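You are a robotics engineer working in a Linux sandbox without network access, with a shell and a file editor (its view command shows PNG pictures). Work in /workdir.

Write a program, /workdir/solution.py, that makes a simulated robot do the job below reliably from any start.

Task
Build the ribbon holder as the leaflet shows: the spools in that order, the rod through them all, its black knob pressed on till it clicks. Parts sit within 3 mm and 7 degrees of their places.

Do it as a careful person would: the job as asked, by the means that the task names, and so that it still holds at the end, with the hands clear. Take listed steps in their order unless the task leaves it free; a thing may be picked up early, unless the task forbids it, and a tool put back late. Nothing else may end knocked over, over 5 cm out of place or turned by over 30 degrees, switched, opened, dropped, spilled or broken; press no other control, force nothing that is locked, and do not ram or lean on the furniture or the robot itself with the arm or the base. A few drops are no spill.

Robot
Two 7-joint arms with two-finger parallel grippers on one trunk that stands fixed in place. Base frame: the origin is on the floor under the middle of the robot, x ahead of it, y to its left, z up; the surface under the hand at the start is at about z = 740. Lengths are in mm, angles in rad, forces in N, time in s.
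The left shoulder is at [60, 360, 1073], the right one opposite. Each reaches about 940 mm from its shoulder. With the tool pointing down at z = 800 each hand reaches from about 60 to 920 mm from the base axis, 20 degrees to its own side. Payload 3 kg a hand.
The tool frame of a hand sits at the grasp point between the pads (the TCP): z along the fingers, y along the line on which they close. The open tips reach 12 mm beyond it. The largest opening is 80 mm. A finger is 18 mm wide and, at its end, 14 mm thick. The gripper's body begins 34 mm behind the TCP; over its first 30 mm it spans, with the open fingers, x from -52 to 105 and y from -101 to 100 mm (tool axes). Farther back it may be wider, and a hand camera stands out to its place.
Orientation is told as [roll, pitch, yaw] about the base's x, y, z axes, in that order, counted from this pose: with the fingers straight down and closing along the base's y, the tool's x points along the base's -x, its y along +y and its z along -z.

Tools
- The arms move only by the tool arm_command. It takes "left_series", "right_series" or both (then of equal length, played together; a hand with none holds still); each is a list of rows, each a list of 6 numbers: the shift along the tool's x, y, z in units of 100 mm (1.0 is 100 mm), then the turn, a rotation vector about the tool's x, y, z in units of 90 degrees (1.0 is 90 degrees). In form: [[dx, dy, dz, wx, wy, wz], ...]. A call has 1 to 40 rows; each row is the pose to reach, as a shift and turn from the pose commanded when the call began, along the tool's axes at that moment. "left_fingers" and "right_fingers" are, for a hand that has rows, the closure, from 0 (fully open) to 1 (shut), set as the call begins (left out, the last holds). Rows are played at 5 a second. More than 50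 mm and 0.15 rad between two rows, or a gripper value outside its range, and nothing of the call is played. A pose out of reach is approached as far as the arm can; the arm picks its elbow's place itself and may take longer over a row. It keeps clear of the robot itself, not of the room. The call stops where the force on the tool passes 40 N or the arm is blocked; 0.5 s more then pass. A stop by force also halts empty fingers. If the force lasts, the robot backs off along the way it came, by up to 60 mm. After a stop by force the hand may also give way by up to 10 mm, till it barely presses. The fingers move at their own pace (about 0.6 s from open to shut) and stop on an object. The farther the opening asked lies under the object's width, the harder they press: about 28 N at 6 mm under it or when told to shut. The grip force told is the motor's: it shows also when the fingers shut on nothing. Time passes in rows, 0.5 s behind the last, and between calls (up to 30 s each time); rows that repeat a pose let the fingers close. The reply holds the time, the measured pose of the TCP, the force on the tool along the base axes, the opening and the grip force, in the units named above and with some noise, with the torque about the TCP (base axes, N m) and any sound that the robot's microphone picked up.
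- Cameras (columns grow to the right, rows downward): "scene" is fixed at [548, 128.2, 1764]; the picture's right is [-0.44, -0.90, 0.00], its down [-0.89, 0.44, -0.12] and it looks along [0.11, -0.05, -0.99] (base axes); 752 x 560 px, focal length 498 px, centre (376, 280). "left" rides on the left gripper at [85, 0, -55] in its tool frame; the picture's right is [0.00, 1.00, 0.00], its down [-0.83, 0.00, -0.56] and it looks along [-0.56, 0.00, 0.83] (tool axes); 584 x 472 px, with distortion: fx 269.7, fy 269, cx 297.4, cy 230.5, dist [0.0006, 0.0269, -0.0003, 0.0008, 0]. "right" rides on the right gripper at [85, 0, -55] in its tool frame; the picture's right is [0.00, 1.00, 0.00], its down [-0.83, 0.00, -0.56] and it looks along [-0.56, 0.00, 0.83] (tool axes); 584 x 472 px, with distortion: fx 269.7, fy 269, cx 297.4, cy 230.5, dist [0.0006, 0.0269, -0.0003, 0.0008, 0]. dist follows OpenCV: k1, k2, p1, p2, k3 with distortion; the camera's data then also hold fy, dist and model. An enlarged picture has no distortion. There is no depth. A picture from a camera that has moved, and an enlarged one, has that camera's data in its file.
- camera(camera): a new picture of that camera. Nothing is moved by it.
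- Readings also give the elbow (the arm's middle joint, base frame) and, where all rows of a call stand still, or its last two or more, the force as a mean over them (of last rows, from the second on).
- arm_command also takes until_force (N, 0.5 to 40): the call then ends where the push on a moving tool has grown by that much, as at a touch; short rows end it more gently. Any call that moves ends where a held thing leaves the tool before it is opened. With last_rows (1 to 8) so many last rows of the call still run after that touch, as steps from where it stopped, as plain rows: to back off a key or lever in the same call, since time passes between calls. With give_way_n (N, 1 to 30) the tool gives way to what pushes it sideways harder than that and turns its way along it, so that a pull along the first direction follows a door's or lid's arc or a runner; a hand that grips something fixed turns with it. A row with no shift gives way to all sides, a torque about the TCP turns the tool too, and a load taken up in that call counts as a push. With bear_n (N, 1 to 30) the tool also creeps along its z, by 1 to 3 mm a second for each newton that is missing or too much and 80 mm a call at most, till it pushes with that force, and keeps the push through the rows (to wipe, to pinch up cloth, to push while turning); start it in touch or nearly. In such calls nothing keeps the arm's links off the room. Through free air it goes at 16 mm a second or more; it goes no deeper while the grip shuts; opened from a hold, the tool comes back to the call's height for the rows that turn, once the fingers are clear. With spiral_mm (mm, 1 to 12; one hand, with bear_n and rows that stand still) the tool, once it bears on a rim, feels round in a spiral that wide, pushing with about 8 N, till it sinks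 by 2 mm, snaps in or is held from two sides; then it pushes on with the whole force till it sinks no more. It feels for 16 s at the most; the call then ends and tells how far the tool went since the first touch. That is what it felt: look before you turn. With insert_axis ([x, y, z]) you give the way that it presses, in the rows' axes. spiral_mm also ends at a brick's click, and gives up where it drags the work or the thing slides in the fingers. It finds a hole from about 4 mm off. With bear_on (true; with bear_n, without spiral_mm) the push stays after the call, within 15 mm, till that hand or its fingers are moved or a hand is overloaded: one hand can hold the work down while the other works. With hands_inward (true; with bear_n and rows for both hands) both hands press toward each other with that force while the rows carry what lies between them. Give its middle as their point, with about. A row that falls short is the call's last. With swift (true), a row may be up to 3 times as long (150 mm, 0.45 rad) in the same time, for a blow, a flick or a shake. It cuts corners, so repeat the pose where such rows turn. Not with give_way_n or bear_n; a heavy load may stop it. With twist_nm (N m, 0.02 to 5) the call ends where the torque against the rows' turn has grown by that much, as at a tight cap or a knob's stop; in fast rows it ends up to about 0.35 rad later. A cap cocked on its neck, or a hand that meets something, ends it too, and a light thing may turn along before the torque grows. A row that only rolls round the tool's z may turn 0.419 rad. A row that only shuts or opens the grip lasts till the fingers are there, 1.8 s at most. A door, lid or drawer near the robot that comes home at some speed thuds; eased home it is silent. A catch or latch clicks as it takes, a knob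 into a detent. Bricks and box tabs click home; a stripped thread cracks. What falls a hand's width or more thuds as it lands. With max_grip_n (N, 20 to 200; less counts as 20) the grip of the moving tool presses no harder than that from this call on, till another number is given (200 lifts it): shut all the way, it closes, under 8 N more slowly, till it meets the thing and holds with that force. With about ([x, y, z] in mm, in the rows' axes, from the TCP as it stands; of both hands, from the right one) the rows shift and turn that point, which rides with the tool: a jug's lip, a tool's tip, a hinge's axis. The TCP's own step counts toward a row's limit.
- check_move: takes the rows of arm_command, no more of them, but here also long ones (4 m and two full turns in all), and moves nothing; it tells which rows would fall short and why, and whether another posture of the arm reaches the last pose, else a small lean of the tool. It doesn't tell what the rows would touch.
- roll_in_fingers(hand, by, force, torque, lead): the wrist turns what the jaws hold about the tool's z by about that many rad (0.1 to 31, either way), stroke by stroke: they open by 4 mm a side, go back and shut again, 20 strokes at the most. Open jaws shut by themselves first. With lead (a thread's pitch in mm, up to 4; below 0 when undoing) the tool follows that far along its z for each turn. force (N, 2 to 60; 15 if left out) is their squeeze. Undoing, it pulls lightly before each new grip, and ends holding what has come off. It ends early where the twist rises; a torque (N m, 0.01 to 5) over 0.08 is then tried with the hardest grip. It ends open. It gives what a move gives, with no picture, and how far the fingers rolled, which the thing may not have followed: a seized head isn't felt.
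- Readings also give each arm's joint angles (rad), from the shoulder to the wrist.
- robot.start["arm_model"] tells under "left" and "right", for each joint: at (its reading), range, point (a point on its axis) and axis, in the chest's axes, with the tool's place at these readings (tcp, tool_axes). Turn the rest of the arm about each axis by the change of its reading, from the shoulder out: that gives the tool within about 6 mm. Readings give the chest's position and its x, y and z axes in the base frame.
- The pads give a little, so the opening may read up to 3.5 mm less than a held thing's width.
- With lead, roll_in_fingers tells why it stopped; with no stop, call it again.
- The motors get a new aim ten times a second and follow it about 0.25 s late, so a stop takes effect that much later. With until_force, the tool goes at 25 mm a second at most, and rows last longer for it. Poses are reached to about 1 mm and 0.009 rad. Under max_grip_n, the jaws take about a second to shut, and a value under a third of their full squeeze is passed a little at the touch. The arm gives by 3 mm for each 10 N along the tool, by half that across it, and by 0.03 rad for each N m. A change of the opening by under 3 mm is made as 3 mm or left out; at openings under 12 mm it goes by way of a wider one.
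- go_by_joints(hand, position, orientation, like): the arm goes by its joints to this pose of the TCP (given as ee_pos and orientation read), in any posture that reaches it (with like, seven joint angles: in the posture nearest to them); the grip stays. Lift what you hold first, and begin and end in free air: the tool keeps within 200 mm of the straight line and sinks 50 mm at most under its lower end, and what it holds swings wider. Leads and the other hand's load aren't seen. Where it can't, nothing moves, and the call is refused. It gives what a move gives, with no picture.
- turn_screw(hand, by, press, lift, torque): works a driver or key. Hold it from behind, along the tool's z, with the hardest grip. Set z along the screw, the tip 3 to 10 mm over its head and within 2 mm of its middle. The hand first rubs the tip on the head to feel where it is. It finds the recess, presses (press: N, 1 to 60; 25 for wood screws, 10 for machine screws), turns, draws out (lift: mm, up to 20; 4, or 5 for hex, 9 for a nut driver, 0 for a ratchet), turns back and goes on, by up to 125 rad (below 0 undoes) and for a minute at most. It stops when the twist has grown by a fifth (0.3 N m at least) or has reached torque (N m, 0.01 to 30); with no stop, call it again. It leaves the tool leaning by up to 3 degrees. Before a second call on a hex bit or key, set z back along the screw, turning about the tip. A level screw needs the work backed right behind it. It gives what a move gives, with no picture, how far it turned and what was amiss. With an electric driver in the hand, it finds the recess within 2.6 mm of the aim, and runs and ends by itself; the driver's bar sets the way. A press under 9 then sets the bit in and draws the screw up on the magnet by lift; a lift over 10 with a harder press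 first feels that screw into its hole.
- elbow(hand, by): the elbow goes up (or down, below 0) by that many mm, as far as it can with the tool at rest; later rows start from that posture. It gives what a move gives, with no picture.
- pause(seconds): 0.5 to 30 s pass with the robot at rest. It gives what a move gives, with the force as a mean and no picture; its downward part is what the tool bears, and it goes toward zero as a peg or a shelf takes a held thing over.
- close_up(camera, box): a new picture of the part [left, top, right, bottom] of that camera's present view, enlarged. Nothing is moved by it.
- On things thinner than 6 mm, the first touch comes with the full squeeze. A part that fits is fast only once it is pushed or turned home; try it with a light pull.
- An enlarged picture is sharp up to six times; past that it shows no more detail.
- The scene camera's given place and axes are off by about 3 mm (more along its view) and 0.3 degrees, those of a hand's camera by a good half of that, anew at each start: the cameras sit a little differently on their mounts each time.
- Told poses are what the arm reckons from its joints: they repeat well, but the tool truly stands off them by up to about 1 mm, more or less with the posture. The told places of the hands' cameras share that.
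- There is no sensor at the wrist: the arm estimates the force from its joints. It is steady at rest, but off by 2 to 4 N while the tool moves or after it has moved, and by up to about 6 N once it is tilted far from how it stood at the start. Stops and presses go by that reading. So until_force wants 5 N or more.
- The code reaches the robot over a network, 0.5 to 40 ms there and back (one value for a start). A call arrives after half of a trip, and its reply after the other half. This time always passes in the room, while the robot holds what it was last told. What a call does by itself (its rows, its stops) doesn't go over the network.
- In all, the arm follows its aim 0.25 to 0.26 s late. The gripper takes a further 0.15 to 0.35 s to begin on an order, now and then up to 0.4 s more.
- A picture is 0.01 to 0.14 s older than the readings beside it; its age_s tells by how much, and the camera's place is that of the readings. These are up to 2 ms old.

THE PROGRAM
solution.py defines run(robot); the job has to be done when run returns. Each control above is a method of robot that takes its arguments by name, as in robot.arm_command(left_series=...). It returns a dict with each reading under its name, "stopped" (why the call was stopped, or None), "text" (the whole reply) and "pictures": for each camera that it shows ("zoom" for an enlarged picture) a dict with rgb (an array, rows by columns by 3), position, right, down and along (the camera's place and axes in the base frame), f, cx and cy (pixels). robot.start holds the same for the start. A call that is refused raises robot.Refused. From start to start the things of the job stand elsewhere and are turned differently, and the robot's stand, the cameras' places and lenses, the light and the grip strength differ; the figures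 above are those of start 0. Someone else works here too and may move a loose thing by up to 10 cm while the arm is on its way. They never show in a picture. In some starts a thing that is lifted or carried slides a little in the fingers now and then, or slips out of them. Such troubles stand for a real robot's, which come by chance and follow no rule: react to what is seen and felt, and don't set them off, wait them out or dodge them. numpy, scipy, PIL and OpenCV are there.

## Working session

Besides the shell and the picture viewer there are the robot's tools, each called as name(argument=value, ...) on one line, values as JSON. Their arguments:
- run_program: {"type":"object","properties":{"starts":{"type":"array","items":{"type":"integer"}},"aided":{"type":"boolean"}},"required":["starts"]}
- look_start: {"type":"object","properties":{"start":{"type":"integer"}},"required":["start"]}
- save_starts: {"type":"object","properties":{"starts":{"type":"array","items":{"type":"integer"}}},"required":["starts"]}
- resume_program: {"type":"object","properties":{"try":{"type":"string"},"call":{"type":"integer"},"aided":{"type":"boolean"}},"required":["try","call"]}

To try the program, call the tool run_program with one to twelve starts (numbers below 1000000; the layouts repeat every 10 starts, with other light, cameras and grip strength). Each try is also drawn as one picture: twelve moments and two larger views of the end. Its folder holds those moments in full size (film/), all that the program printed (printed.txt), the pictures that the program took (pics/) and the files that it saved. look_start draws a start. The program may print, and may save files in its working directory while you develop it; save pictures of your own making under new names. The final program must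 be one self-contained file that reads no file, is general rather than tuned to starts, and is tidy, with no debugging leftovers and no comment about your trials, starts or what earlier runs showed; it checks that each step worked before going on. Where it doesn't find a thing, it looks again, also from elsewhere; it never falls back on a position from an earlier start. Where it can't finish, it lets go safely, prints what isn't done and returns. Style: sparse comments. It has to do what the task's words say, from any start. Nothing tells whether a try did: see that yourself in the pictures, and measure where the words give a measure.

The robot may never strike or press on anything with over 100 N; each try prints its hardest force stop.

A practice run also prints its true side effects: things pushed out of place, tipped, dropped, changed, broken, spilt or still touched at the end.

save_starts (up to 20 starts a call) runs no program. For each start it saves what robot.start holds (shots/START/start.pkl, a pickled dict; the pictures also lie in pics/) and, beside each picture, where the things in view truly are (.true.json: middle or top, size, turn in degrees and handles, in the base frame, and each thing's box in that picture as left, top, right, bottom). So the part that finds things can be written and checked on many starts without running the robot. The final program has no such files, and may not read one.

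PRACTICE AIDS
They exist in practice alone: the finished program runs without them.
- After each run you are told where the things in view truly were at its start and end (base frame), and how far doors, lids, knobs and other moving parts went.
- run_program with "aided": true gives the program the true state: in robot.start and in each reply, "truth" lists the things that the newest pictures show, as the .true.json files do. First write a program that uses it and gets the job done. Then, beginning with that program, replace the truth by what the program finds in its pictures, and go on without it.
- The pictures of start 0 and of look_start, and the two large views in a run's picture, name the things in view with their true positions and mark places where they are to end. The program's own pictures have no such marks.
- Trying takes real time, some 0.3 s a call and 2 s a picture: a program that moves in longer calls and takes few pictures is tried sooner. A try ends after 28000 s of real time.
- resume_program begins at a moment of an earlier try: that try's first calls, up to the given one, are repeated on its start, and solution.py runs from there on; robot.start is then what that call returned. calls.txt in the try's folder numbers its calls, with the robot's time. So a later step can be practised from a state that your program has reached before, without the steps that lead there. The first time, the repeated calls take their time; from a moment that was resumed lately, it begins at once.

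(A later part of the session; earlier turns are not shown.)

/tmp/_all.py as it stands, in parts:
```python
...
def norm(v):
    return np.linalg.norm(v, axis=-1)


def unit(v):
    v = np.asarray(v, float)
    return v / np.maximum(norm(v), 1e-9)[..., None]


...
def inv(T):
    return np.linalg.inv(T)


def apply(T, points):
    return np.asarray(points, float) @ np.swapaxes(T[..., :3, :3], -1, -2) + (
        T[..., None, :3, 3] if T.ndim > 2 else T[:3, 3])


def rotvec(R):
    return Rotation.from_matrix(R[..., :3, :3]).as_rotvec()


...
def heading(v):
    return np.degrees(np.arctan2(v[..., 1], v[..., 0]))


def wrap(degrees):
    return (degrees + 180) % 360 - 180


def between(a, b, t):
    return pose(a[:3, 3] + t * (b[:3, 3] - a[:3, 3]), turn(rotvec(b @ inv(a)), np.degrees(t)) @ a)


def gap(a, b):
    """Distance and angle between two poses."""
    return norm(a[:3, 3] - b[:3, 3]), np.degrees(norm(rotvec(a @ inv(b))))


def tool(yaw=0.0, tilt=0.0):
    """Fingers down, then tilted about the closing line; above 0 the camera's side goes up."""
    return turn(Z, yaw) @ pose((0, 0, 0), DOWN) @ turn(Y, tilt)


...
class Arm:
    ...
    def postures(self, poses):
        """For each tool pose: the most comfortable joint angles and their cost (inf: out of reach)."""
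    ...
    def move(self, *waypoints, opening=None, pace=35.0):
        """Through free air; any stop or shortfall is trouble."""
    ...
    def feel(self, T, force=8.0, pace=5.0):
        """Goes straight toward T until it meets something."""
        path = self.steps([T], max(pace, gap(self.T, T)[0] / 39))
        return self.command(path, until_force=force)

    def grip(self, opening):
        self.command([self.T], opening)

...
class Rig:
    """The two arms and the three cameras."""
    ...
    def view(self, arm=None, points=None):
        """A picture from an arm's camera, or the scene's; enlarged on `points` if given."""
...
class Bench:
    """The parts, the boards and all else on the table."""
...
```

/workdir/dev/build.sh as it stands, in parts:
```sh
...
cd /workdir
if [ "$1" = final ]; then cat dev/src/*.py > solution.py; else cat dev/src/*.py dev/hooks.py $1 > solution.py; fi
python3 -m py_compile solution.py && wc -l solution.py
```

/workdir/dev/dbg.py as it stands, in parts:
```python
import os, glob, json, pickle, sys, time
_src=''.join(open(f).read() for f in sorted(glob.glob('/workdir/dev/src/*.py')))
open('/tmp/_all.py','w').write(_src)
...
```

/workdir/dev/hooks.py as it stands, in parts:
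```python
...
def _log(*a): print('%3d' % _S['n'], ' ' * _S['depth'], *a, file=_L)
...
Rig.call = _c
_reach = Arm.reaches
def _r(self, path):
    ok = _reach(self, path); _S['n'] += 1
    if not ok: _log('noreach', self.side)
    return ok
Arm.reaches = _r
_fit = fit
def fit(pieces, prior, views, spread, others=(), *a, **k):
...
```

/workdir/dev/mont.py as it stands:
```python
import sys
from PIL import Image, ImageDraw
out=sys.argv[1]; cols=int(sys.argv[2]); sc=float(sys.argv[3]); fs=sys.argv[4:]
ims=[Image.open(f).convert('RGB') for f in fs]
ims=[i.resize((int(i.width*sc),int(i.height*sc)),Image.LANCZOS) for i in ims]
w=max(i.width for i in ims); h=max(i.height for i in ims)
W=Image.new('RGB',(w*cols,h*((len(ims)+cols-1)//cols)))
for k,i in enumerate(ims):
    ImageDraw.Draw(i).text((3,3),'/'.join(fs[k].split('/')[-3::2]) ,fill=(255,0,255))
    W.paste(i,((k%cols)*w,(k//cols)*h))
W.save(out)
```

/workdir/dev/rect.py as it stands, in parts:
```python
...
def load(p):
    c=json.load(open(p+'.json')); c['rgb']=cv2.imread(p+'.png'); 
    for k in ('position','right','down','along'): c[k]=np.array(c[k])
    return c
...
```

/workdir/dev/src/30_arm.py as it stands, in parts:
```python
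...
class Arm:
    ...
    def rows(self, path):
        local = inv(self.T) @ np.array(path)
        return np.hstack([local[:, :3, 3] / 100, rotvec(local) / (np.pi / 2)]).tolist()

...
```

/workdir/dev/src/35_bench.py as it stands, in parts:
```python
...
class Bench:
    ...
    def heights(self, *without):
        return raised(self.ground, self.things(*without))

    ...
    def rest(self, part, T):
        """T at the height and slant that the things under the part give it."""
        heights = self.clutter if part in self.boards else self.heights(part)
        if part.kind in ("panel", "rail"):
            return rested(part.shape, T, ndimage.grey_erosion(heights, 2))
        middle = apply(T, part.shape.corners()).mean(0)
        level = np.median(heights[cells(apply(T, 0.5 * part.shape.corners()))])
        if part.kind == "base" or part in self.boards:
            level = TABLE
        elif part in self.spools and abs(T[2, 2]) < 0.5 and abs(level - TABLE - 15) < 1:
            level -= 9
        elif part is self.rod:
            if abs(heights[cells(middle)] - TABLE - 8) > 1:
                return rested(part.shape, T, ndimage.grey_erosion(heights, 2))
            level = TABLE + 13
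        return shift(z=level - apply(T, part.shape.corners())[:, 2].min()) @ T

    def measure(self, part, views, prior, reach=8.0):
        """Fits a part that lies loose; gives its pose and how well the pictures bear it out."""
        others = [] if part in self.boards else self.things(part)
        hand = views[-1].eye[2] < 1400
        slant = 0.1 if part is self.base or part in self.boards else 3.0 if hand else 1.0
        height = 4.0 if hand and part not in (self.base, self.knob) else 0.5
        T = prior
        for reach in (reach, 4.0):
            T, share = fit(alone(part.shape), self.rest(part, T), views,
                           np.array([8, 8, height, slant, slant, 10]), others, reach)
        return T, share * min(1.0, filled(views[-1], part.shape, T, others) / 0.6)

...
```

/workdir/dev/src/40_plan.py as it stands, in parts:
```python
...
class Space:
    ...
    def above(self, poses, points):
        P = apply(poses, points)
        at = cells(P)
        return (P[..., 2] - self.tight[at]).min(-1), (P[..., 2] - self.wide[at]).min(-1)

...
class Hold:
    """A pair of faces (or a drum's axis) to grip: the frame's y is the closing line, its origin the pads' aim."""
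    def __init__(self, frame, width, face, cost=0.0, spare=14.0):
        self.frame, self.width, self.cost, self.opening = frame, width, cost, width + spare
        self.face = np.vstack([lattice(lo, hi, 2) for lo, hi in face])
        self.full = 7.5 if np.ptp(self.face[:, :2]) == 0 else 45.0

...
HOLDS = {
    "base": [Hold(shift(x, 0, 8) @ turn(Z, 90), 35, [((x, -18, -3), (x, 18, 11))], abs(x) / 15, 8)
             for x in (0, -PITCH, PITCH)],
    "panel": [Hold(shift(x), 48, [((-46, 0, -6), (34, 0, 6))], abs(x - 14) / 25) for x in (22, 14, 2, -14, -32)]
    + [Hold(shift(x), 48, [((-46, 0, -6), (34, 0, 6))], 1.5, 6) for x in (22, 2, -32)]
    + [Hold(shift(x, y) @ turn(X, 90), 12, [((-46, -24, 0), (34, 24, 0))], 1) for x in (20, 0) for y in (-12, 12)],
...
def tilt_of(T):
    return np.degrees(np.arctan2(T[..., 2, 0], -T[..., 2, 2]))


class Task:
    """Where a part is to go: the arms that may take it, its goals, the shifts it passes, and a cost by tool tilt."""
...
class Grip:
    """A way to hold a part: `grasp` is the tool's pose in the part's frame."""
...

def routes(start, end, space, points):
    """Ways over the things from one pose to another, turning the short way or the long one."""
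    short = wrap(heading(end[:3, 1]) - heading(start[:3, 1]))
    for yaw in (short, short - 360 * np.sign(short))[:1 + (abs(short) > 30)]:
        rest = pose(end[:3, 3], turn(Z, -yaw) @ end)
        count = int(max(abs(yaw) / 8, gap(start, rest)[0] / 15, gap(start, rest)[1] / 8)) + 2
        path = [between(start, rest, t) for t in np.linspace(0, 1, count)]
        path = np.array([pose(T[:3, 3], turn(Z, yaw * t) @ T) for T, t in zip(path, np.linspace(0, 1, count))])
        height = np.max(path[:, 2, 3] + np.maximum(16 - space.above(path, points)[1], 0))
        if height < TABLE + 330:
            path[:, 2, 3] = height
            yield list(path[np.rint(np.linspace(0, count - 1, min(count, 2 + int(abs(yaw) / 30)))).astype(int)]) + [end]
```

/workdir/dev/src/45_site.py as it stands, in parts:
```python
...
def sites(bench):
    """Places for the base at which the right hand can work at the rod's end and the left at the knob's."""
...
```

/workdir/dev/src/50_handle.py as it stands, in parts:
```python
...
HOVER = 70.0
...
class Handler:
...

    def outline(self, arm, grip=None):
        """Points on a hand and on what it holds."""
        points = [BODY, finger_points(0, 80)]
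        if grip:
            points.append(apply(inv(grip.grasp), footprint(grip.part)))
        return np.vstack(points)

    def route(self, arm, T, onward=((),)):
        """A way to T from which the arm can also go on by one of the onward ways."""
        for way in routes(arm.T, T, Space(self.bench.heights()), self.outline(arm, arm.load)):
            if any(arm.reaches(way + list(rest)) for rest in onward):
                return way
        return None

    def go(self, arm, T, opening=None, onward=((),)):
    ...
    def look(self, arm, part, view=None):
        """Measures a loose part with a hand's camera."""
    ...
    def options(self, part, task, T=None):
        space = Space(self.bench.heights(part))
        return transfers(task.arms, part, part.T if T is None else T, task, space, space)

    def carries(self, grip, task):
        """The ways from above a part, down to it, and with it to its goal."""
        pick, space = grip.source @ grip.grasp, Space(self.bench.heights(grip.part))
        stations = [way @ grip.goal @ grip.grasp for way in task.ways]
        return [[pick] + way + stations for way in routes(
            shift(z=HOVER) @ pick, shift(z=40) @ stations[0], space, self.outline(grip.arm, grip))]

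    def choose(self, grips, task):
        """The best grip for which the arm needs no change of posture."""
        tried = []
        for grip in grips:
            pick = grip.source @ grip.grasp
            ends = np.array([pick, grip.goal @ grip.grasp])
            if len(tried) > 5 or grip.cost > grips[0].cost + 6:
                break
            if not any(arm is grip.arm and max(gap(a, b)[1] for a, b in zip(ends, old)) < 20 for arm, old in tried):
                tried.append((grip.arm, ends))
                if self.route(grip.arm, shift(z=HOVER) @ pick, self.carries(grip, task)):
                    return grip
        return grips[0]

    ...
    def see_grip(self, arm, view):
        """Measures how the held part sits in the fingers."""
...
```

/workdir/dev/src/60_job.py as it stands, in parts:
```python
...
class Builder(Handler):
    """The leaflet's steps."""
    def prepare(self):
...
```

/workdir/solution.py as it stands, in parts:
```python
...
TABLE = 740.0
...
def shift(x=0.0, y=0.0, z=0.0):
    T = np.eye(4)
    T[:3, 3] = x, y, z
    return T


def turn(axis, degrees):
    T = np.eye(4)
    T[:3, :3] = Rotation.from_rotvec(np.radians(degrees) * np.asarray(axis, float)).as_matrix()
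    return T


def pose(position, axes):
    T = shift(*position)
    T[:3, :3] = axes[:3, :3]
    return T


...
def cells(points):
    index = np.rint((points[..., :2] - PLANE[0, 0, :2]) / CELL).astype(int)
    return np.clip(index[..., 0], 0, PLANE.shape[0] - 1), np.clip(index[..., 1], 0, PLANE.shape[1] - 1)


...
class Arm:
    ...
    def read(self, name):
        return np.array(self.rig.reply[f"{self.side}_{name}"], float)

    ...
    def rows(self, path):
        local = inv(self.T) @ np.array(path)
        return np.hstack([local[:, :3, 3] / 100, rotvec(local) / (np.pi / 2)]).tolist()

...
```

View /tmp/a.png

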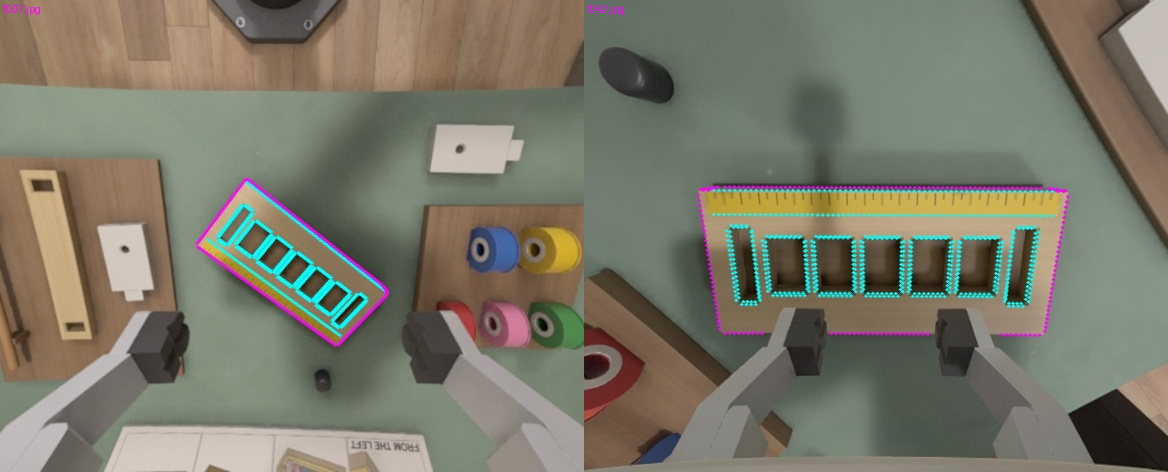

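```bash
cd /workdir; python3 - <<'E'
import re
def sub(p,a,b,n=1):
    p='/workdir/dev/'+p; s=open(p).read(); assert a in s,(p,a); open(p,'w').write(s.replace(a,b))
sub('src/40_plan.py','Hold(shift(x, 0, 8) @ turn(Z, 90), 35','Hold(shift(x, 0, 11.5) @ turn(Z, 90), 35')
sub('src/40_plan.py','self.full = 7.5 if np.ptp(self.face[:, :2]) == 0 else 45.0','self.full = 7.5 if np.ptp(self.face[:, :2]) == 0 else 32.0')
sub('src/35_bench.py','abs(level - TABLE - 15) < 1','abs(level - TABLE - 15) < 3')
sub('src/35_bench.py','abs(heights[cells(middle)] - TABLE - 8) > 1','abs(self.clutter[cells(middle)] - TABLE) > 1 or abs(level - TABLE - 8) > 3')
sub('src/35_bench.py','''        return T, share * min''','''        if not hand:
            T = self.rest(part, T)
        return T, share * min''')
sub('hooks.py','''_reach = Arm.reaches
def _r(self, path):
    ok = _reach(self, path); _S['n'] += 1
    if not ok: _log('noreach', self.side)
    return ok''','''def _r(self, path):
    reply = self.rig.robot.check_move(**{f"{self.side}_series": self.rows(path)}); _S['n'] += 1
    ok = not any("fall short" in key for key in reply)
    if not ok: _log('noreach', self.side, len(path), reply['text'][:330].replace('\\n', ' '))
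    return ok''')
E
cat > dev/sub.py <<'E'
def sub(p,a,b):
    import glob
    p=glob.glob('/workdir/dev/src/'+p+'*')[0] if p[0].isdigit() else '/workdir/dev/'+p
    s=open(p).read(); assert s.count(a)>=1,(p,a); open(p,'w').write(s.replace(a,b))
def cut(p,a,b,new):
    import glob
    p=glob.glob('/workdir/dev/src/'+p+'*')[0] if p[0].isdigit() else '/workdir/dev/'+p
    s=open(p).read(); i=s.index(a); j=s.index(b,i+1) if b else len(s); open(p,'w').write(s[:i]+new+s[j:])
E
cat > dev/resume.sh <<'E'
#!/bin/bash
# resume.sh RUN CALL [extra.py] : builds solution.py with the saved state of that call
cd /workdir
f=$(ls runs/$(printf %03d $1)_*/st$(printf %03d $2).pkl)
(cat dev/src/*.py dev/hooks.py; echo "RESUME = ('$(base64 -w0 $f)', $2)"; [ -n "$3" ] && cat $3) > solution.py
python3 -m py_compile solution.py && ls -la solution.py
E
chmod +x dev/resume.sh; dev/resume.sh 8 22; sed -n 20,24p runs/008_start0/calls.txt
```

```text
-rw-r--r-- 1 agent agent 2567343 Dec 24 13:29 solution.py
20 19.8 s close_up
21 21.7 s close_up
22 22.7 s close_up
23 24.2 s check_move
24 24.2 s check_move
```

resume_program(try="008_start0", call=22)

```text
start 0: the program ran to its end; ended at 39 s after 28 calls; force stops 0; side effects: ribbon base is still touched; picture: runs/009_start0/film.png
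truly, at the start (base frame, mm): ribbon holder base middle [733.0, 63.0, 751.0], turned 51.0 degrees; satin ribbon spool middle [795.0, 248.0, 771.0], turned 38.0 degrees; satin ribbon spool middle [705.0, 331.0, 771.0], turned 38.0 degrees; satin ribbon spool middle [795.0, 358.0, 771.0], turned 38.0 degrees; satin ribbon spool middle [705.0, 275.0, 771.0], turned 38.0 degrees; satin ribbon spool middle [795.0, 303.0, 771.0], turned 38.0 degrees; end panel middle [600.0, 256.0, 746.0], turned 88.0 degrees; end panel middle [727.0, -127.0, 754.0], turned 3.0 degrees; spool rod middle [751.0, -270.0, 764.0], turned -90.0 degrees; top rail middle [723.0, -200.0, 754.0], turned 0.0 degrees; rod knob middle [897.0, 101.0, 750.0], turned -15.0 degrees; holder parts board middle [750.0, -195.0, 752.0], turned -90.0 degrees; reel board middle [750.0, 303.0, 747.0], turned -90.0 degrees; yellow t-shirt middle [772.0, -473.0, 762.0], its own corners (two of the hem, then the upper outer ends) [[721.0, -480.0, 745.0], [740.0, -471.0, 742.0], [810.0, -530.0, 741.0], [688.0, -395.0, 741.0]], the middle of its top edge [820.0, -429.0, 742.0], 22% lying open
truly, at the end (base frame, mm): ribbon holder base middle [733.0, 63.0, 966.0], turned 51.0 degrees; satin ribbon spool middle [795.0, 248.0, 771.0], turned 38.0 degrees; satin ribbon spool middle [705.0, 331.0, 771.0], turned 38.0 degrees; satin ribbon spool middle [795.0, 358.0, 771.0], turned 38.0 degrees; satin ribbon spool middle [705.0, 275.0, 771.0], turned 38.0 degrees; satin ribbon spool middle [795.0, 303.0, 771.0], turned 38.0 degrees; end panel middle [600.0, 256.0, 746.0], turned 88.0 degrees; end panel middle [727.0, -127.0, 754.0], turned 3.0 degrees; spool rod middle [751.0, -270.0, 764.0], turned -90.0 degrees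; top rail middle [723.0, -200.0, 754.0], turned 0.0 degrees; rod knob middle [897.0, 101.0, 750.0], turned -15.0 degrees; reel board middle [750.0, 303.0, 747.0], turned -90.0 degrees; holder parts board middle [750.0, -195.0, 752.0], turned -90.0 degrees; leaflet middle [1078.0, 31.0, 873.0], turned -93.0 degrees
elf.go(arm, shift(z=30) @ grip.goal @ grip.grasp)
    ~~~~~~~^^^^^^^^^^^^^^^^^^^^^^^^^^^^^^^^^^^^^^^^^^^
  File "solution.py", line 1206, in go
    arm.swing(high, joints[0] if np.isfinite(cost[0]) else arm.joints)
    ~~~~~~~~~^^^^^^^^^^^^^^^^^^^^^^^^^^^^^^^^^^^^^^^^^^^^^^^^^^^^^^^^^
  File "solution.py", line 716, in swing
    raise Trouble(f"the {self.side} arm cannot change its posture: {why}")
<run_path>.Trouble: the right arm cannot change its posture: it found no way there; nothing moved
```

```bash
cd /workdir/runs/009_start0; cat log.txt | cut -c1-330 | awk 'NR<4||NR>12' | head -16
```

```text
 22  == lay_base  wall 19
 23   noreach left 13 left hand would fall short: row 11, 12, 13 (row 11: joint 7 at its end (1 is at the shoulder); short by 3.0 mm and 0.89 rad; another posture of the arm reaches the last pose)
 24   noreach left 16 left hand would fall short: row 13, 14, 15, 16 (row 13: joint 7 at its end (1 is at the shoulder); short by 10.0 mm and 0.367 rad; another posture of the arm reaches the last pose)
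 34   noreach left 25 left hand would fall short: row 7, 8, 21, 22, 23, 24, 25 (row 7: joint 2, 7 at its end (1 is at the shoulder); short by 25.0 mm and 0.279 rad; another posture of the arm reaches the last pose)
 35   noreach right 13 right hand would fall short: row 9, 10, 11, 12, 13 (row 9: joint 7 at its end (1 is at the shoulder); short by 22.0 mm and 0.541 rad; another posture of the arm reaches the last pose)
 36   noreach right 16 right hand would fall short: row 14, 15, 16 (row 14: joint 7 at its end (1 is at the shoulder); short by 3.0 mm and 1.257 rad; another posture of the arm reaches the last pose)
 37   noreach right 22 right hand would fall short: row 8, 9, 18, 19, 20, 21, 22 (row 8: joint 2, 7 at its end (1 is at the shoulder); short by 3.0 mm and 0.279 rad; another posture of the arm reaches the last pose)
 38   noreach right 25 right hand would fall short: row 8, 9, 23, 24, 25 (row 8: joint 2, 7 at its end (1 is at the shoulder); short by 3.0 mm and 0.279 rad; another posture of the arm reaches the last pose)
 42   look base 0.92 [733.   62.5 750.4] moved [ 0.   0.  -0.8] [-0.1  0.   0. ]
 44   feel right short [-0.1  0.2  0.5] F [-1.   0.1  1.6]
 46   picked base right c1.0 [732.   63.3 765.2] y141.4 t19.8 -> [631.2  50.  765.8] y0.1 t19.7 w34.7
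 47   noreach right 7 right hand would fall short: row 4 (row 4: the arm is stretched; short by 19.0 mm and 0.489 rad; another posture of the arm reaches the last pose)
 48   noreach right 10 right hand would fall short: row 6, 7, 8 (row 6: joint 7 at its end (1 is at the shoulder); short by 6.0 mm and 0.244 rad; another posture of the arm reaches the last pose)
 49   TROUBLE in lay_base the right arm cannot change its posture: it found no way there; nothing moved
 49  1566, in build
    self.lay_base()
```

```bash
cd /workdir; cat >> dev/dbg.py <<'E'
def loadstate(run,n):
    import gzip
    st=pickle.load(gzip.open(glob.glob(f'/workdir/runs/{run:03d}_*/st{n:03d}.pkl')[0]))
    class R: start=st['start']
    rig=Rig(R); b=Bench(rig); B=Builder(rig,b)
    for p,(T,built,place) in zip(b.boards+b.parts,st['parts']): p.T,p.built,p.place=T,built,place
    b.top,b.clutter,b.ground,B.site=st['top'],st['clutter'],st['ground'],st['site']
    for a,(m,w) in zip(rig.arms,st['arms']): a.mount,a.white=m,w
    rig.scene_T,rig.scene_white=st['scene']
    return B,b,rig
def ft(T): return '%d,%d,%d y%d t%d'%(*T[:3,3],wrap(heading(T[:3,1])-90),tilt_of(T))
def desc(g): return '%s%.1f(%s > %s)'%(g.arm.side[0],g.cost,ft(g.source@g.grasp),ft(g.goal@g.grasp))
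E
cat > /tmp/t.py <<'E'
exec(open('/workdir/dev/dbg.py').read())
B,b,rig=loadstate(8,22)
P,_=sites(b); gs=B.options(b.base,Task(rig.arms,[P[0]]))
print(rig.left.limits.T, rig.right.limits.T)
for g in gs[:60:12]:
    print(desc(g)); print(g.arm.postures(np.array([g.source@g.grasp,g.goal@g.grasp])))
for a in rig.arms:
    c,q=a.postures(np.array([shift(630,50,800)@tool(y,0) for y in range(-180,180,30)])); print(c,q[:,6])
E
python3 /tmp/t.py
```

```text
[[-2.86 -1.73 -2.86  0.1  -2.86 -0.58 -2.08]
 [ 2.86  1.73  2.86  3.04  2.86  3.12  3.65]] [[-2.86 -1.73 -2.86  0.1  -2.86 -0.58 -3.65]
 [ 2.86  1.73  2.86  3.04  2.86  3.12  2.08]]
l0.3(731,63,765 y-38 t0 > 630,50,765 y-180 t0)
(array([0., 0.]), array([[-0.36,  1.  , -0.08,  1.33,  0.09,  0.82,  0.21],
       [-0.39,  0.77, -0.11,  1.79,  0.14,  0.6 ,  2.56]]))
l1.1(732,62,767 y-38 t7 > 629,50,767 y-180 t7)
(array([0.01, 0.08]), array([[-0.35,  1.09, -0.11,  1.12,  0.16,  1.07,  0.18],
       [-0.27,  0.75, -0.23,  1.87,  0.5 ,  0.46,  2.28]]))
l1.4(731,63,765 y141 t16 > 630,50,765 y0 t15)
(array([0.3, 0. ]), array([[-0.08,  0.96, -0.36,  1.58,  0.47,  0.41,  3.15],
       [-0.4 ,  0.87, -0.09,  1.53, -0.07,  0.99, -0.42]]))
r1.9(731,63,765 y141 t20 > 631,50,765 y0 t19)
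(array([0.66, 0.02]), array([[ 0.64,  1.21, -0.03,  0.97, -0.4 ,  0.91, -1.6 ],
       [ 0.5 ,  1.1 ,  0.12,  1.11,  0.08,  1.24,  0.53]]))
l2.3(730,64,767 y-38 t-24 > 632,50,767 y-180 t-24)
(array([0.9, 0. ]), array([[-0.8 ,  0.97,  0.41,  1.59, -1.12,  0.39,  1.05],
       [-0.35,  0.96, -0.13,  1.36, -0.07,  1.21,  2.73]]))
[0.   0.   0.   0.   0.   0.   0.   0.   0.01 0.95 0.73 0.  ] [ 2.56  2.03  1.51  0.98  0.46 -0.07 -0.59 -1.12 -1.57 -1.71  3.26  3.08]
[0.   0.   0.54 2.1  0.09 0.   0.   0.   0.   0.   0.   0.  ] [-2.44 -2.97 -3.25  1.83  1.62  1.2   0.67  0.15 -0.38 -0.87 -1.39 -1.92]
```

```bash
cd /workdir; cat > /tmp/x.py <<'E'
def run(robot):
    rig=Rig(robot)
    for a in rig.arms:
        T0=a.T
        for sg in (1,-1):
            path=[pose((630,200*a.outward,850),tool(sg*y)) for y in range(30,300,30)]
            r=np.array(a.rows(path))
            print(a.side,sg,'wrap',robot.check_move(**{a.side+'_series':r.tolist()})['text'][:130])
            r[:,3:]=[[0,0,-sg*y/90] for y in range(30,300,30)]
            print(a.side,sg,'unwrapped',robot.check_move(**{a.side+'_series':r.tolist()})['text'][:130])
        print(a.joints,a.read('joint angles'),robot.start['arm_model'][a.side]['range'][6])
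E
cat dev/src/*.py /tmp/x.py > solution.py
```

```text
(no output)
```

run_program(starts=[0])

```text
start 0: the program ran to its end; ended at 0 s after 8 calls; force stops 0; side effects: none; picture: runs/010_start0/film.png
truly, at the start (base frame, mm): ribbon holder base middle [733.0, 63.0, 751.0], turned 51.0 degrees; satin ribbon spool middle [795.0, 248.0, 771.0], turned 38.0 degrees; satin ribbon spool middle [705.0, 331.0, 771.0], turned 38.0 degrees; satin ribbon spool middle [795.0, 358.0, 771.0], turned 38.0 degrees; satin ribbon spool middle [705.0, 275.0, 771.0], turned 38.0 degrees; satin ribbon spool middle [795.0, 303.0, 771.0], turned 38.0 degrees; end panel middle [600.0, 256.0, 746.0], turned 88.0 degrees; end panel middle [727.0, -127.0, 754.0], turned 3.0 degrees; spool rod middle [751.0, -270.0, 764.0], turned -90.0 degrees; top rail middle [723.0, -200.0, 754.0], turned 0.0 degrees; rod knob middle [897.0, 101.0, 750.0], turned -15.0 degrees; holder parts board middle [750.0, -195.0, 752.0], turned -90.0 degrees; reel board middle [750.0, 303.0, 747.0], turned -90.0 degrees; yellow t-shirt middle [772.0, -473.0, 762.0], its own corners (two of the hem, then the upper outer ends) [[721.0, -480.0, 745.0], [740.0, -471.0, 742.0], [810.0, -530.0, 741.0], [688.0, -395.0, 741.0]], the middle of its top edge [820.0, -429.0, 742.0], 22% lying open
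truly, at the end (base frame, mm): ribbon holder base middle [733.0, 63.0, 751.0], turned 51.0 degrees; satin ribbon spool middle [795.0, 248.0, 771.0], turned 38.0 degrees; satin ribbon spool middle [705.0, 331.0, 771.0], turned 38.0 degrees; satin ribbon spool middle [795.0, 358.0, 771.0], turned 38.0 degrees; satin ribbon spool middle [705.0, 275.0, 771.0], turned 38.0 degrees; satin ribbon spool middle [795.0, 303.0, 771.0], turned 38.0 degrees; end panel middle [600.0, 256.0, 746.0], turned 88.0 degrees; end panel middle [727.0, -127.0, 754.0], turned 3.0 degrees; spool rod middle [751.0, -270.0, 764.0], turned -90.0 degrees; top rail middle [723.0, -200.0, 754.0], turned 0.0 degrees; rod knob middle [897.0, 101.0, 750.0], turned -15.0 degrees; holder parts board middle [750.0, -195.0, 752.0], turned -90.0 degrees; reel board middle [750.0, 303.0, 747.0], turned -90.0 degrees; yellow t-shirt middle [772.0, -473.0, 762.0], its own corners (two of the hem, then the upper outer ends) [[721.0, -480.0, 745.0], [740.0, -471.0, 742.0], [810.0, -530.0, 741.0], [688.0, -395.0, 741.0]], the middle of its top edge [820.0, -429.0, 742.0], 22% lying open
left 1 wrap left hand would fall short: row 5, 6, 7 (row 5: joint 7 at its end (1 is at the shoulder); short by 0.0 mm and 0.07 rad; another p
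left 1 unwrapped left hand would fall short: row 5, 6, 7, 8, 9 (row 5: joint 7 at its end (1 is at the shoulder); short by 0.0 mm and 0.07 rad; ano
left -1 wrap left hand would fall short: row 7 (row 7: joint 7 at its end (1 is at the shoulder); short by 0.0 mm and 0.07 rad; another posture
left -1 unwrapped every row is in reach
[ 0.087 -0.066  0.009  2.321 -0.     0.887  0.096] [-0.087 -0.066 -0.009  2.321  0.     0.887 -0.096] [-3.64774, 2.07694]
right 1 wrap right hand would fall short: row 7 (row 7: joint 7 at its end (1 is at the shoulder); short by 0.0 mm and 0.07 rad; another postur
right 1 unwrapped every row is in reach
right -1 wrap right hand would fall short: row 5, 6, 7 (row 5: joint 7 at its end (1 is at the shoulder); short by 0.0 mm and 0.07 rad; another 
right -1 unwrapped right hand would fall short: row 5, 6, 7, 8, 9 (row 5: joint 7 at its end (1 is at the shoulder); short by 0.0 mm and 0.07 rad; an
[ 2.270e-01  3.000e-03  8.000e-02  2.189e+00 -2.000e-03  9.490e-01
  3.090e-01] [ 2.270e-01  3.000e-03  8.000e-02  2.189e+00 -2.000e-03  9.490e-01
  3.090e-01] [-3.64774, 2.07694]
```

```bash
cd /workdir; python3 - <<'E'
exec(open('dev/sub.py').read())
sub('30','''        return np.hstack([local[:, :3, 3] / 100, rotvec(local) / (np.pi / 2)]).tolist()''','''        turns, last = rotvec(local), np.zeros(3)
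        for k, v in enumerate(turns):
            last = turns[k] = min((v + n * 2 * np.pi * unit(v) for n in (0, -1, 1)), key=lambda w: norm(w - last))
        return np.hstack([local[:, :3, 3] / 100, turns / (np.pi / 2)]).tolist()''')
cut('40','def routes',None,'''def routes(arm, start, end, space, points):
    """Ways over the things from one pose to another: turning either way round, as it goes or at one of the ends."""
    short = wrap(heading(end[:3, 1]) - heading(start[:3, 1]))
    out = []
    for yaw in (short, short - 360 * np.sign(short))[:1 + (abs(short) > 30)]:
        rest = pose(end[:3, 3], turn(Z, -yaw) @ end)
        distance, tilted = gap(start, rest)
        turns = int(max(abs(yaw), tilted) / 30) + 1
        together = np.linspace(0, 1, turns + 1)
        orders = [np.c_[together, together], np.c_[np.r_[0, together * 0 + 1], np.r_[0, together]],
                  np.c_[np.r_[together * 0, 1], np.r_[together, 1]]]
        for k, order in enumerate(orders[:1 + 2 * (turns > 1)]):
            path = np.array([pose(between(start, end, s)[:3, 3], turn(Z, yaw * t) @ between(start, rest, t))
                             for s, t in order])
            fine = np.array([between(a, b, t) for a, b in zip(path, path[1:])
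                             for t in np.linspace(0, 1, int(gap(a, b)[0] / 15) + 5)])
            path[:, 2, 3] = np.max(fine[:, 2, 3] + np.maximum(16 - space.above(fine, points)[1], 0))
            cost = np.minimum(arm.postures(path[1:])[0], 30).max() + abs(yaw) / 30 + 2 * (k > 0)
            if path[0, 2, 3] < TABLE + 330:
                out.append((cost, list(path) + [end]))
    return [path for _, path in sorted(out, key=lambda route: route[0])[:4]]
''')
sub('50','routes(arm.T, T,','routes(arm, arm.T, T,')
sub('50','''routes(
            shift(z=HOVER) @ pick''','''routes(
            grip.arm, shift(z=HOVER) @ pick''')
sub('50','self.outline(grip.arm, grip))]','self.outline(grip))[:2]]')
sub('50','def outline(self, arm, grip=None)','def outline(self, grip)')
sub('50','self.outline(arm, arm.load)','self.outline(arm.load)')
sub('hooks.py',"reply['text'][:330]","reply['text'][22:110]")
E
dev/resume.sh 8 22
```

```text
-rw-r--r-- 1 agent agent 2568086 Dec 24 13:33 solution.py
```

resume_program(try="008_start0", call=22)

```text
start 0: the program ran to its end; ended at 91 s after 77 calls; force stops 0; side effects: none; picture: runs/011_start0/film.png
truly, at the start (base frame, mm): ribbon holder base middle [733.0, 63.0, 751.0], turned 51.0 degrees; satin ribbon spool middle [795.0, 248.0, 771.0], turned 38.0 degrees; satin ribbon spool middle [705.0, 331.0, 771.0], turned 38.0 degrees; satin ribbon spool middle [795.0, 358.0, 771.0], turned 38.0 degrees; satin ribbon spool middle [705.0, 275.0, 771.0], turned 38.0 degrees; satin ribbon spool middle [795.0, 303.0, 771.0], turned 38.0 degrees; end panel middle [600.0, 256.0, 746.0], turned 88.0 degrees; end panel middle [727.0, -127.0, 754.0], turned 3.0 degrees; spool rod middle [751.0, -270.0, 764.0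], turned -90.0 degrees; top rail middle [723.0, -200.0, 754.0], turned 0.0 degrees; rod knob middle [897.0, 101.0, 750.0], turned -15.0 degrees; holder parts board middle [750.0, -195.0, 752.0], turned -90.0 degrees; reel board middle [750.0, 303.0, 747.0], turned -90.0 degrees; yellow t-shirt middle [772.0, -473.0, 762.0], its own corners (two of the hem, then the upper outer ends) [[721.0, -480.0, 745.0], [740.0, -471.0, 742.0], [810.0, -530.0, 741.0], [688.0, -395.0, 741.0]], the middle of its top edge [820.0, -429.0, 742.0], 22% lying open
truly, at the end (base frame, mm): ribbon holder base middle [631.0, 49.0, 751.0], turned -90.0 degrees; satin ribbon spool middle [795.0, 248.0, 771.0], turned 38.0 degrees; satin ribbon spool middle [705.0, 331.0, 771.0], turned 38.0 degrees; satin ribbon spool middle [795.0, 358.0, 771.0], turned 38.0 degrees; satin ribbon spool middle [705.0, 275.0, 771.0], turned 38.0 degrees; satin ribbon spool middle [795.0, 303.0, 771.0], turned 38.0 degrees; end panel middle [761.0, 125.0, 746.0], turned -120.0 degrees; end panel middle [727.0, -127.0, 754.0], turned 3.0 degrees; spool rod middle [751.0, -270.0, 764.0], turned -90.0 degrees; top rail middle [723.0, -200.0, 754.0], turned 0.0 degrees; rod knob middle [897.0, 101.0, 750.0], turned -15.0 degrees; reel board middle [750.0, 303.0, 747.0], turned -90.0 degrees; holder parts board middle [750.0, -195.0, 752.0], turned -90.0 degrees; leaflet middle [1078.0, 31.0, 873.0], turned -93.0 degrees
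File "solution.py", line 1640, in g
    try: r = f(self, *a, **k)
             ~^^^^^^^^^^^^^^^
  File "solution.py", line 1327, in pick
    arm.move(shift(z=20) @ arm.T, pace=10)
    ~~~~~~~~^^^^^^^^^^^^^^^^^^^^^^^^^^^^^^
  File "solution.py", line 694, in move
    raise Trouble(f"the {self.side} arm stopped on its way: {reply['stopped']}")
<run_path>.Trouble: the left arm stopped on its way: stopped in row 2 (left hand): the held thing left the tool; the commanded pose is now the measured one
```

```bash
cd /workdir/runs/011_start0; cat log.txt | cut -c1-170 | head -90
```

```text
 22  == lay_base  wall 1
 26   look base 0.91 [732.7  63.5 750.1] moved [-0.   0.  -0.9] [ 0.  0. -0.]
 28   feel left short [-0.1  0.3 -0.6] F [-0.1 -1.8 -0.2]
 30   picked base left c0.0 [732.5  63.6 764. ] y-38.9 t-0.0 -> [630.3  50.  764.9] y180.0 t-0.1 w34.9
 33   grip 0.97 [629.5  49.4 780.8] moved [-0.6 -0.  -0.1] [-0.   0.2  0. ]
 35   feel left short [ 0.3 -0.5  2.8] F [ 2.4 -0.1  2.3]
 38   look base 0.95 [630.8  49.6 750.1] moved [-0.  -0.  -1.1] [ 0. -0. -0.]
 38  == lower first panel   wall 33
 38   restage first panel  
 42    look panel 0.82 [599.9 256.  746.4] moved [-0.   0.1  0.4] [ 4.3  0.4 -0. ]
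 44    feel left short [ 0.1  0.1 -0.4] F [ 1.8 -0.4 -0.9]
 46    picked first panel left c1.7 [600.  256.5 756.7] y-91.7 t32.1 -> [761.4 126.9 756.2] y59.9 t27.8 w47.2
 49    grip 0.91 [763.3 129.1 771.5] moved [ 0.4  0.8 -6.3] [-1.3  0.7 -0.2]
 51    STOP stopped in row 4 (left hand): the force on the tool changed by as much as was asked; the commanded pose now li
 51    feel left short [0.7 0.2 3. ] F [ 0.3  0.8 -0.6]
 54    look panel 0.82 [762.1 128.  745.1] moved [ 0.6  0.9 -0.9] [-4.1  1.7  0.1]
 55   noreach left 16 hort: row 5, 6, 7, 8, 9, 10, 11, 12, 13, 14, 15, 16 (row 5: joint 7 at its end (1 is at 
 56   noreach left 17 hort: row 5, 6, 7, 8, 9, 10, 11, 12, 13, 14, 15, 16, 17 (row 5: joint 7 at its end (1 is
 57   noreach left 17 hort: row 5, 6, 7, 8, 9, 10, 11, 12, 13, 14, 15, 16, 17 (row 5: joint 7 at its end (1 is
 58   noreach left 18 hort: row 5, 6, 7, 8, 9, 10, 11, 12, 13, 14, 15, 16, 17, 18 (row 5: joint 7 at its end (
 59   noreach left 17 hort: row 6, 7, 8, 9, 10, 11, 12, 13, 14, 15, 16, 17 (row 6: joint 7 at its end (1 is at
 60   noreach left 18 hort: row 6, 7, 8, 9, 10, 11, 12, 13, 14, 15, 16, 17, 18 (row 6: joint 7 at its end (1 i
 61   noreach left 15 hort: row 3, 4, 5, 6, 7, 8, 9, 10, 11 (row 3: the arm is stretched; short by 2.0 mm and 
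 62   noreach left 16 hort: row 3, 4, 5, 6, 7, 8, 9, 10, 11 (row 3: the arm is stretched; short by 2.0 mm and 
 63   noreach right 16 short: row 5, 6, 7, 8, 9, 10, 11, 12, 13, 14, 15, 16 (row 5: the arm would meet the othe
 64   noreach right 17 short: row 5, 6, 7, 8, 9, 10, 11, 12, 13, 14, 15, 16, 17 (row 5: the arm would meet the 
 65   noreach right 17 short: row 6, 7, 8, 9, 10, 11, 12, 13, 14, 15, 16, 17 (row 6: the arm would meet the oth
 66   noreach right 18 short: row 6, 7, 8, 9, 10, 11, 12, 13, 14, 15, 16, 17, 18 (row 6: the arm would meet the
 67   noreach right 21 short: row 10, 11, 12, 13, 14, 15, 16, 17, 18, 19, 20, 21 (row 10: the arm would meet th
 68   noreach right 22 short: row 10, 11, 12, 13, 14, 15, 16, 17, 18, 19, 20, 21, 22 (row 10: the arm would mee
 69   noreach right 17 short: row 2, 3, 4, 5, 6, 7, 8, 9, 10, 11, 12, 13, 14 (row 2: the arm would meet the oth
 70   noreach right 18 short: row 2, 3, 4, 5, 6, 7, 8, 9, 10, 11, 12, 13, 14, 15, 16 (row 2: the arm would meet
 71   noreach left 16 hort: row 6, 7, 8, 9, 10, 11, 12, 13, 14, 15, 16 (row 6: joint 7 at its end (1 is at the
 72   noreach left 17 hort: row 6, 7, 8, 9, 10, 11, 12, 13, 14, 15, 16, 17 (row 6: joint 7 at its end (1 is at
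 73   noreach left 17 hort: row 7, 8, 9, 10, 11, 12, 13, 14, 15, 16, 17 (row 7: joint 7 at its end (1 is at th
 74   noreach left 18 hort: row 7, 8, 9, 10, 11, 12, 13, 14, 15, 16, 17, 18 (row 7: joint 7 at its end (1 is a
 75   noreach left 17 hort: row 6, 7, 8, 9, 10, 11, 12, 13, 14, 15, 16, 17 (row 6: joint 7 at its end (1 is at
 76   noreach left 18 hort: row 6, 7, 8, 9, 10, 11, 12, 13, 14, 15, 16, 17, 18 (row 6: joint 7 at its end (1 i
 77   noreach left 15 hort: row 2, 3, 4, 5, 6, 7, 8, 9, 10, 11 (row 2: the arm is stretched; short by 1.0 mm a
 78   noreach left 16 hort: row 2, 3, 4, 5, 6, 7, 8, 9, 10, 11, 12 (row 2: the arm is stretched; short by 1.0 
 79   noreach right 16 short: row 5, 6, 7, 8, 9, 10, 11, 12, 13, 14, 15, 16 (row 5: the arm would meet the othe
 80   noreach right 17 short: row 5, 6, 7, 8, 9, 10, 11, 12, 13, 14, 15, 16, 17 (row 5: the arm would meet the 
 81   noreach right 17 short: row 6, 7, 8, 9, 10, 11, 12, 13, 14, 15, 16, 17 (row 6: the arm would meet the oth
 82   noreach right 18 short: row 6, 7, 8, 9, 10, 11, 12, 13, 14, 15, 16, 17, 18 (row 6: the arm would meet the
 83   noreach right 21 short: row 9, 10, 11, 12, 13, 14, 15, 16, 17, 18, 19, 20, 21 (row 9: the arm would meet 
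 84   noreach right 22 short: row 9, 10, 11, 12, 13, 14 (row 9: the arm would meet the other arm; short by 19.0
 85   noreach right 22 short: row 11, 12, 13, 14, 15, 16, 17, 18, 19 (row 11: the arm would meet the other arm;
 86   noreach right 23 short: row 11, 12, 13, 14, 15 (row 11: the arm would meet the other arm; short by 103.0 
 90   look panel 0.92 [762.1 128.  745.3] moved [ 0.  -0.  -0.7] [-0.8  0.3 -0. ]
 95   look panel 0.89 [762.6 128.3 745.4] moved [-0.  -0.  -0.6] [-1.8  1.2  0. ]
 97   feel left short [ 0.2 -0.4  0.6] F [ 0.5  0.5 -0.5]
 99   STOP stopped in row 2 (left hand): the held thing left the tool; the commanded pose is now the measured one
 99   TROUBLE in pick the left arm stopped on its way: stopped in row 2 (left hand): the held thing left the tool; the commanded pose is now the measured one
 99  ution.py", line 1640, in g
    try: r = f(self, *a, **k)
             ~^^^^^^^^^^^^^^^
  File "solution.py", line 1499, in lower
    arm, aim = self.take(part)
               ~~~~~~~~~^^^^^^
  File "solution.py", line 1491, in take
    arm = self.fetch(part, self.task(part, bench.base.T))
  File "solution.py", line 1410, in fetch
    return self.pick(part, task)
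           ~~~~~~~~~^^^^^^^^^^^^
  File "solution.py", line 1640, in g
    try: r = f(self, *a, **k)
             ~^^^^^^^^^^^^^^^
  File "solution.py", line 1327, in pick
    arm.move(shift(z=20) @ arm.T, pace=10)
    ~~~~~~~~^^^^^^^^^^^^^^^^^^^^^^^^^^^^^^
  File "solution.py", line 694, in move
    raise Trouble(f"the {self.side} arm stopped on its way: {reply['stopped']}")
<run_path>.Trouble: the left arm stopped on its way: stopped in row 2 (left hand): the held thing left the tool; the commanded pose is now the measured one

 99  END wall 144
```

```bash
cd /workdir/runs/011_start0; python3 ../../dev/mont.py /tmp/a.png 3 0.8 f042.jpg f049.jpg f054.jpg f090.jpg f095.jpg; ls film | tail -3
```

```text
09_83s.png
10_88s.png
11_91s.png
```

View /tmp/a.png

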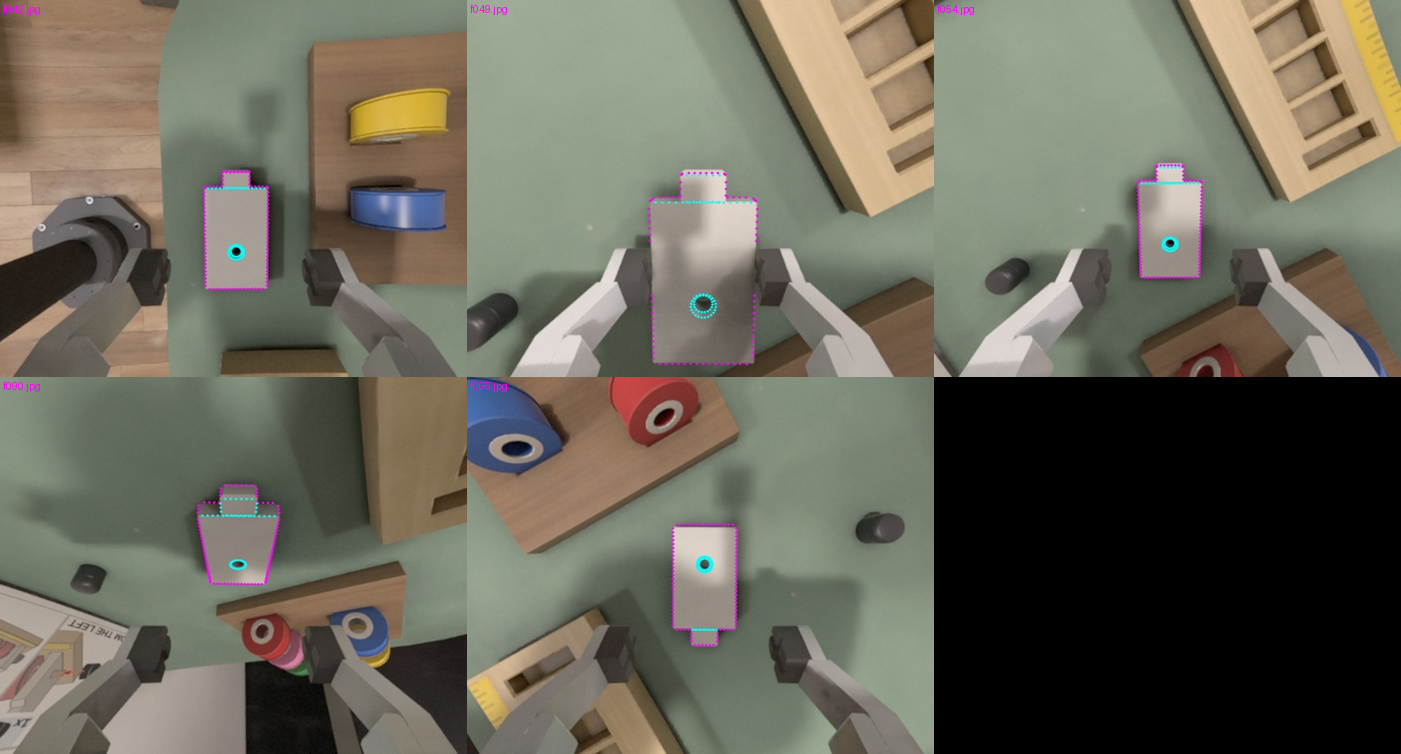

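```bash
cd /workdir; cat > /tmp/x.py <<'E'
def build(self):
    self.prepare(); b=self.bench; a=self.rig.left; p=b.panels[0]
    for t in (0,20,45,-25):
        T=shift(680,-30+0,775)@tool(0,t) if 0 else shift(790,60,775)@tool(0,t)
        self.go(a,T,56)
        a.feel(shift(z=-30)@T,6,2); z1=a.T[2,3]; f=a.read('wrist_force')[2]
        a.move(T)
        _log('table touch tilt',t,'drop %.1f'%(z1-740),'model %.1f'%(12*np.cos(np.radians(t))+9*abs(np.sin(np.radians(t)))),f)
    for t,x in ((0,0),(32,14),(45,14),(20,14),(-25,14),(32,0),(45,22)):
        h=heading(p.T[:3,0]); h=h if wrap(h)<0 else h+180
        drop=12*np.cos(np.radians(t))+9*abs(np.sin(np.radians(t)))
        T=pose(apply(p.T,(x,0,0)),tool(h,t)); T[2,3]=740+drop+1.5
        self.go(a,shift(z=50)@T,62); self.look(a,p)
        a.move(shift(z=15)@T); a.feel(T); a.grip(0)
        a.load=Grip(a,p,HOLDS['panel'][0],inv(p.T)@a.T,p.T)
        _log('tilt',t,x,a.opening,a.T[2,3])
        try:
            self.see_grip(a,self.rig.view(a))
            a.move(shift(z=20)@a.T,pace=10); self.see_grip(a,self.rig.view(a))
            a.move(shift(z=20)@a.T,shift(z=-10)@a.T); self.see_grip(a,self.rig.view(a))
            a.feel(shift(z=-2)@T,6)
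        except Trouble as e: _log(e)
        a.load=None; a.grip(62)
        a.move(shift(z=50)@T); self.look(a,p)
Builder.build=build
E
dev/resume.sh 11 38 /tmp/x.py 2>&1 | tail -1; head -3 runs/011_start0/calls.txt; ls runs/011_start0/*.pkl
```

```text
-rw-r--r-- 1 agent agent 2569492 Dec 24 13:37 solution.py
1 1.5 s arm_command
2 3.5 s arm_command
3 3.5 s camera
runs/011_start0/st022.pkl
runs/011_start0/st038.pkl
```

resume_program(try="011_start0", call=38)

```text
start 0: the program ran to its end; ended at 59 s after 8 calls; force stops 0; side effects: none; picture: runs/012_start0/film.png
truly, at the start (base frame, mm): ribbon holder base middle [733.0, 63.0, 751.0], turned 51.0 degrees; satin ribbon spool middle [795.0, 248.0, 771.0], turned 38.0 degrees; satin ribbon spool middle [705.0, 331.0, 771.0], turned 38.0 degrees; satin ribbon spool middle [795.0, 358.0, 771.0], turned 38.0 degrees; satin ribbon spool middle [705.0, 275.0, 771.0], turned 38.0 degrees; satin ribbon spool middle [795.0, 303.0, 771.0], turned 38.0 degrees; end panel middle [600.0, 256.0, 746.0], turned 88.0 degrees; end panel middle [727.0, -127.0, 754.0], turned 3.0 degrees; spool rod middle [751.0, -270.0, 764.0], turned -90.0 degrees; top rail middle [723.0, -200.0, 754.0], turned 0.0 degrees; rod knob middle [897.0, 101.0, 750.0], turned -15.0 degrees; holder parts board middle [750.0, -195.0, 752.0], turned -90.0 degrees; reel board middle [750.0, 303.0, 747.0], turned -90.0 degrees; yellow t-shirt middle [772.0, -473.0, 762.0], its own corners (two of the hem, then the upper outer ends) [[721.0, -480.0, 745.0], [740.0, -471.0, 742.0], [810.0, -530.0, 741.0], [688.0, -395.0, 741.0]], the middle of its top edge [820.0, -429.0, 742.0], 22% lying open
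truly, at the end (base frame, mm): ribbon holder base middle [631.0, 49.0, 751.0], turned -90.0 degrees; satin ribbon spool middle [795.0, 248.0, 771.0], turned 38.0 degrees; satin ribbon spool middle [705.0, 331.0, 771.0], turned 38.0 degrees; satin ribbon spool middle [795.0, 358.0, 771.0], turned 38.0 degrees; satin ribbon spool middle [705.0, 275.0, 771.0], turned 38.0 degrees; satin ribbon spool middle [795.0, 303.0, 771.0], turned 38.0 degrees; end panel middle [600.0, 256.0, 746.0], turned 88.0 degrees; end panel middle [727.0, -127.0, 754.0], turned 3.0 degrees; spool rod middle [751.0, -270.0, 764.0], turned -90.0 degrees; top rail middle [723.0, -200.0, 754.0], turned 0.0 degrees; rod knob middle [897.0, 101.0, 750.0], turned -15.0 degrees; leaflet middle [1078.0, 31.0, 873.0], turned -93.0 degrees; reel board middle [750.0, 303.0, 747.0], turned -90.0 degrees; holder parts board middle [750.0, -195.0, 752.0], turned -90.0 degrees
~~~~~~~~~~~~~~~~~~~~~^^
  File "solution.py", line 1698, in build
    self.go(a,T,56)
    ~~~~~~~^^^^^^^^
  File "solution.py", line 1218, in go
    arm.swing(high, joints[0] if np.isfinite(cost[0]) else arm.joints)
    ~~~~~~~~~^^^^^^^^^^^^^^^^^^^^^^^^^^^^^^^^^^^^^^^^^^^^^^^^^^^^^^^^^
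  File "solution.py", line 719, in swing
    raise Trouble(f"the {self.side} arm cannot change its posture: {why}")
<run_path>.Trouble: the left arm cannot change its posture: it found no way there; nothing moved
```

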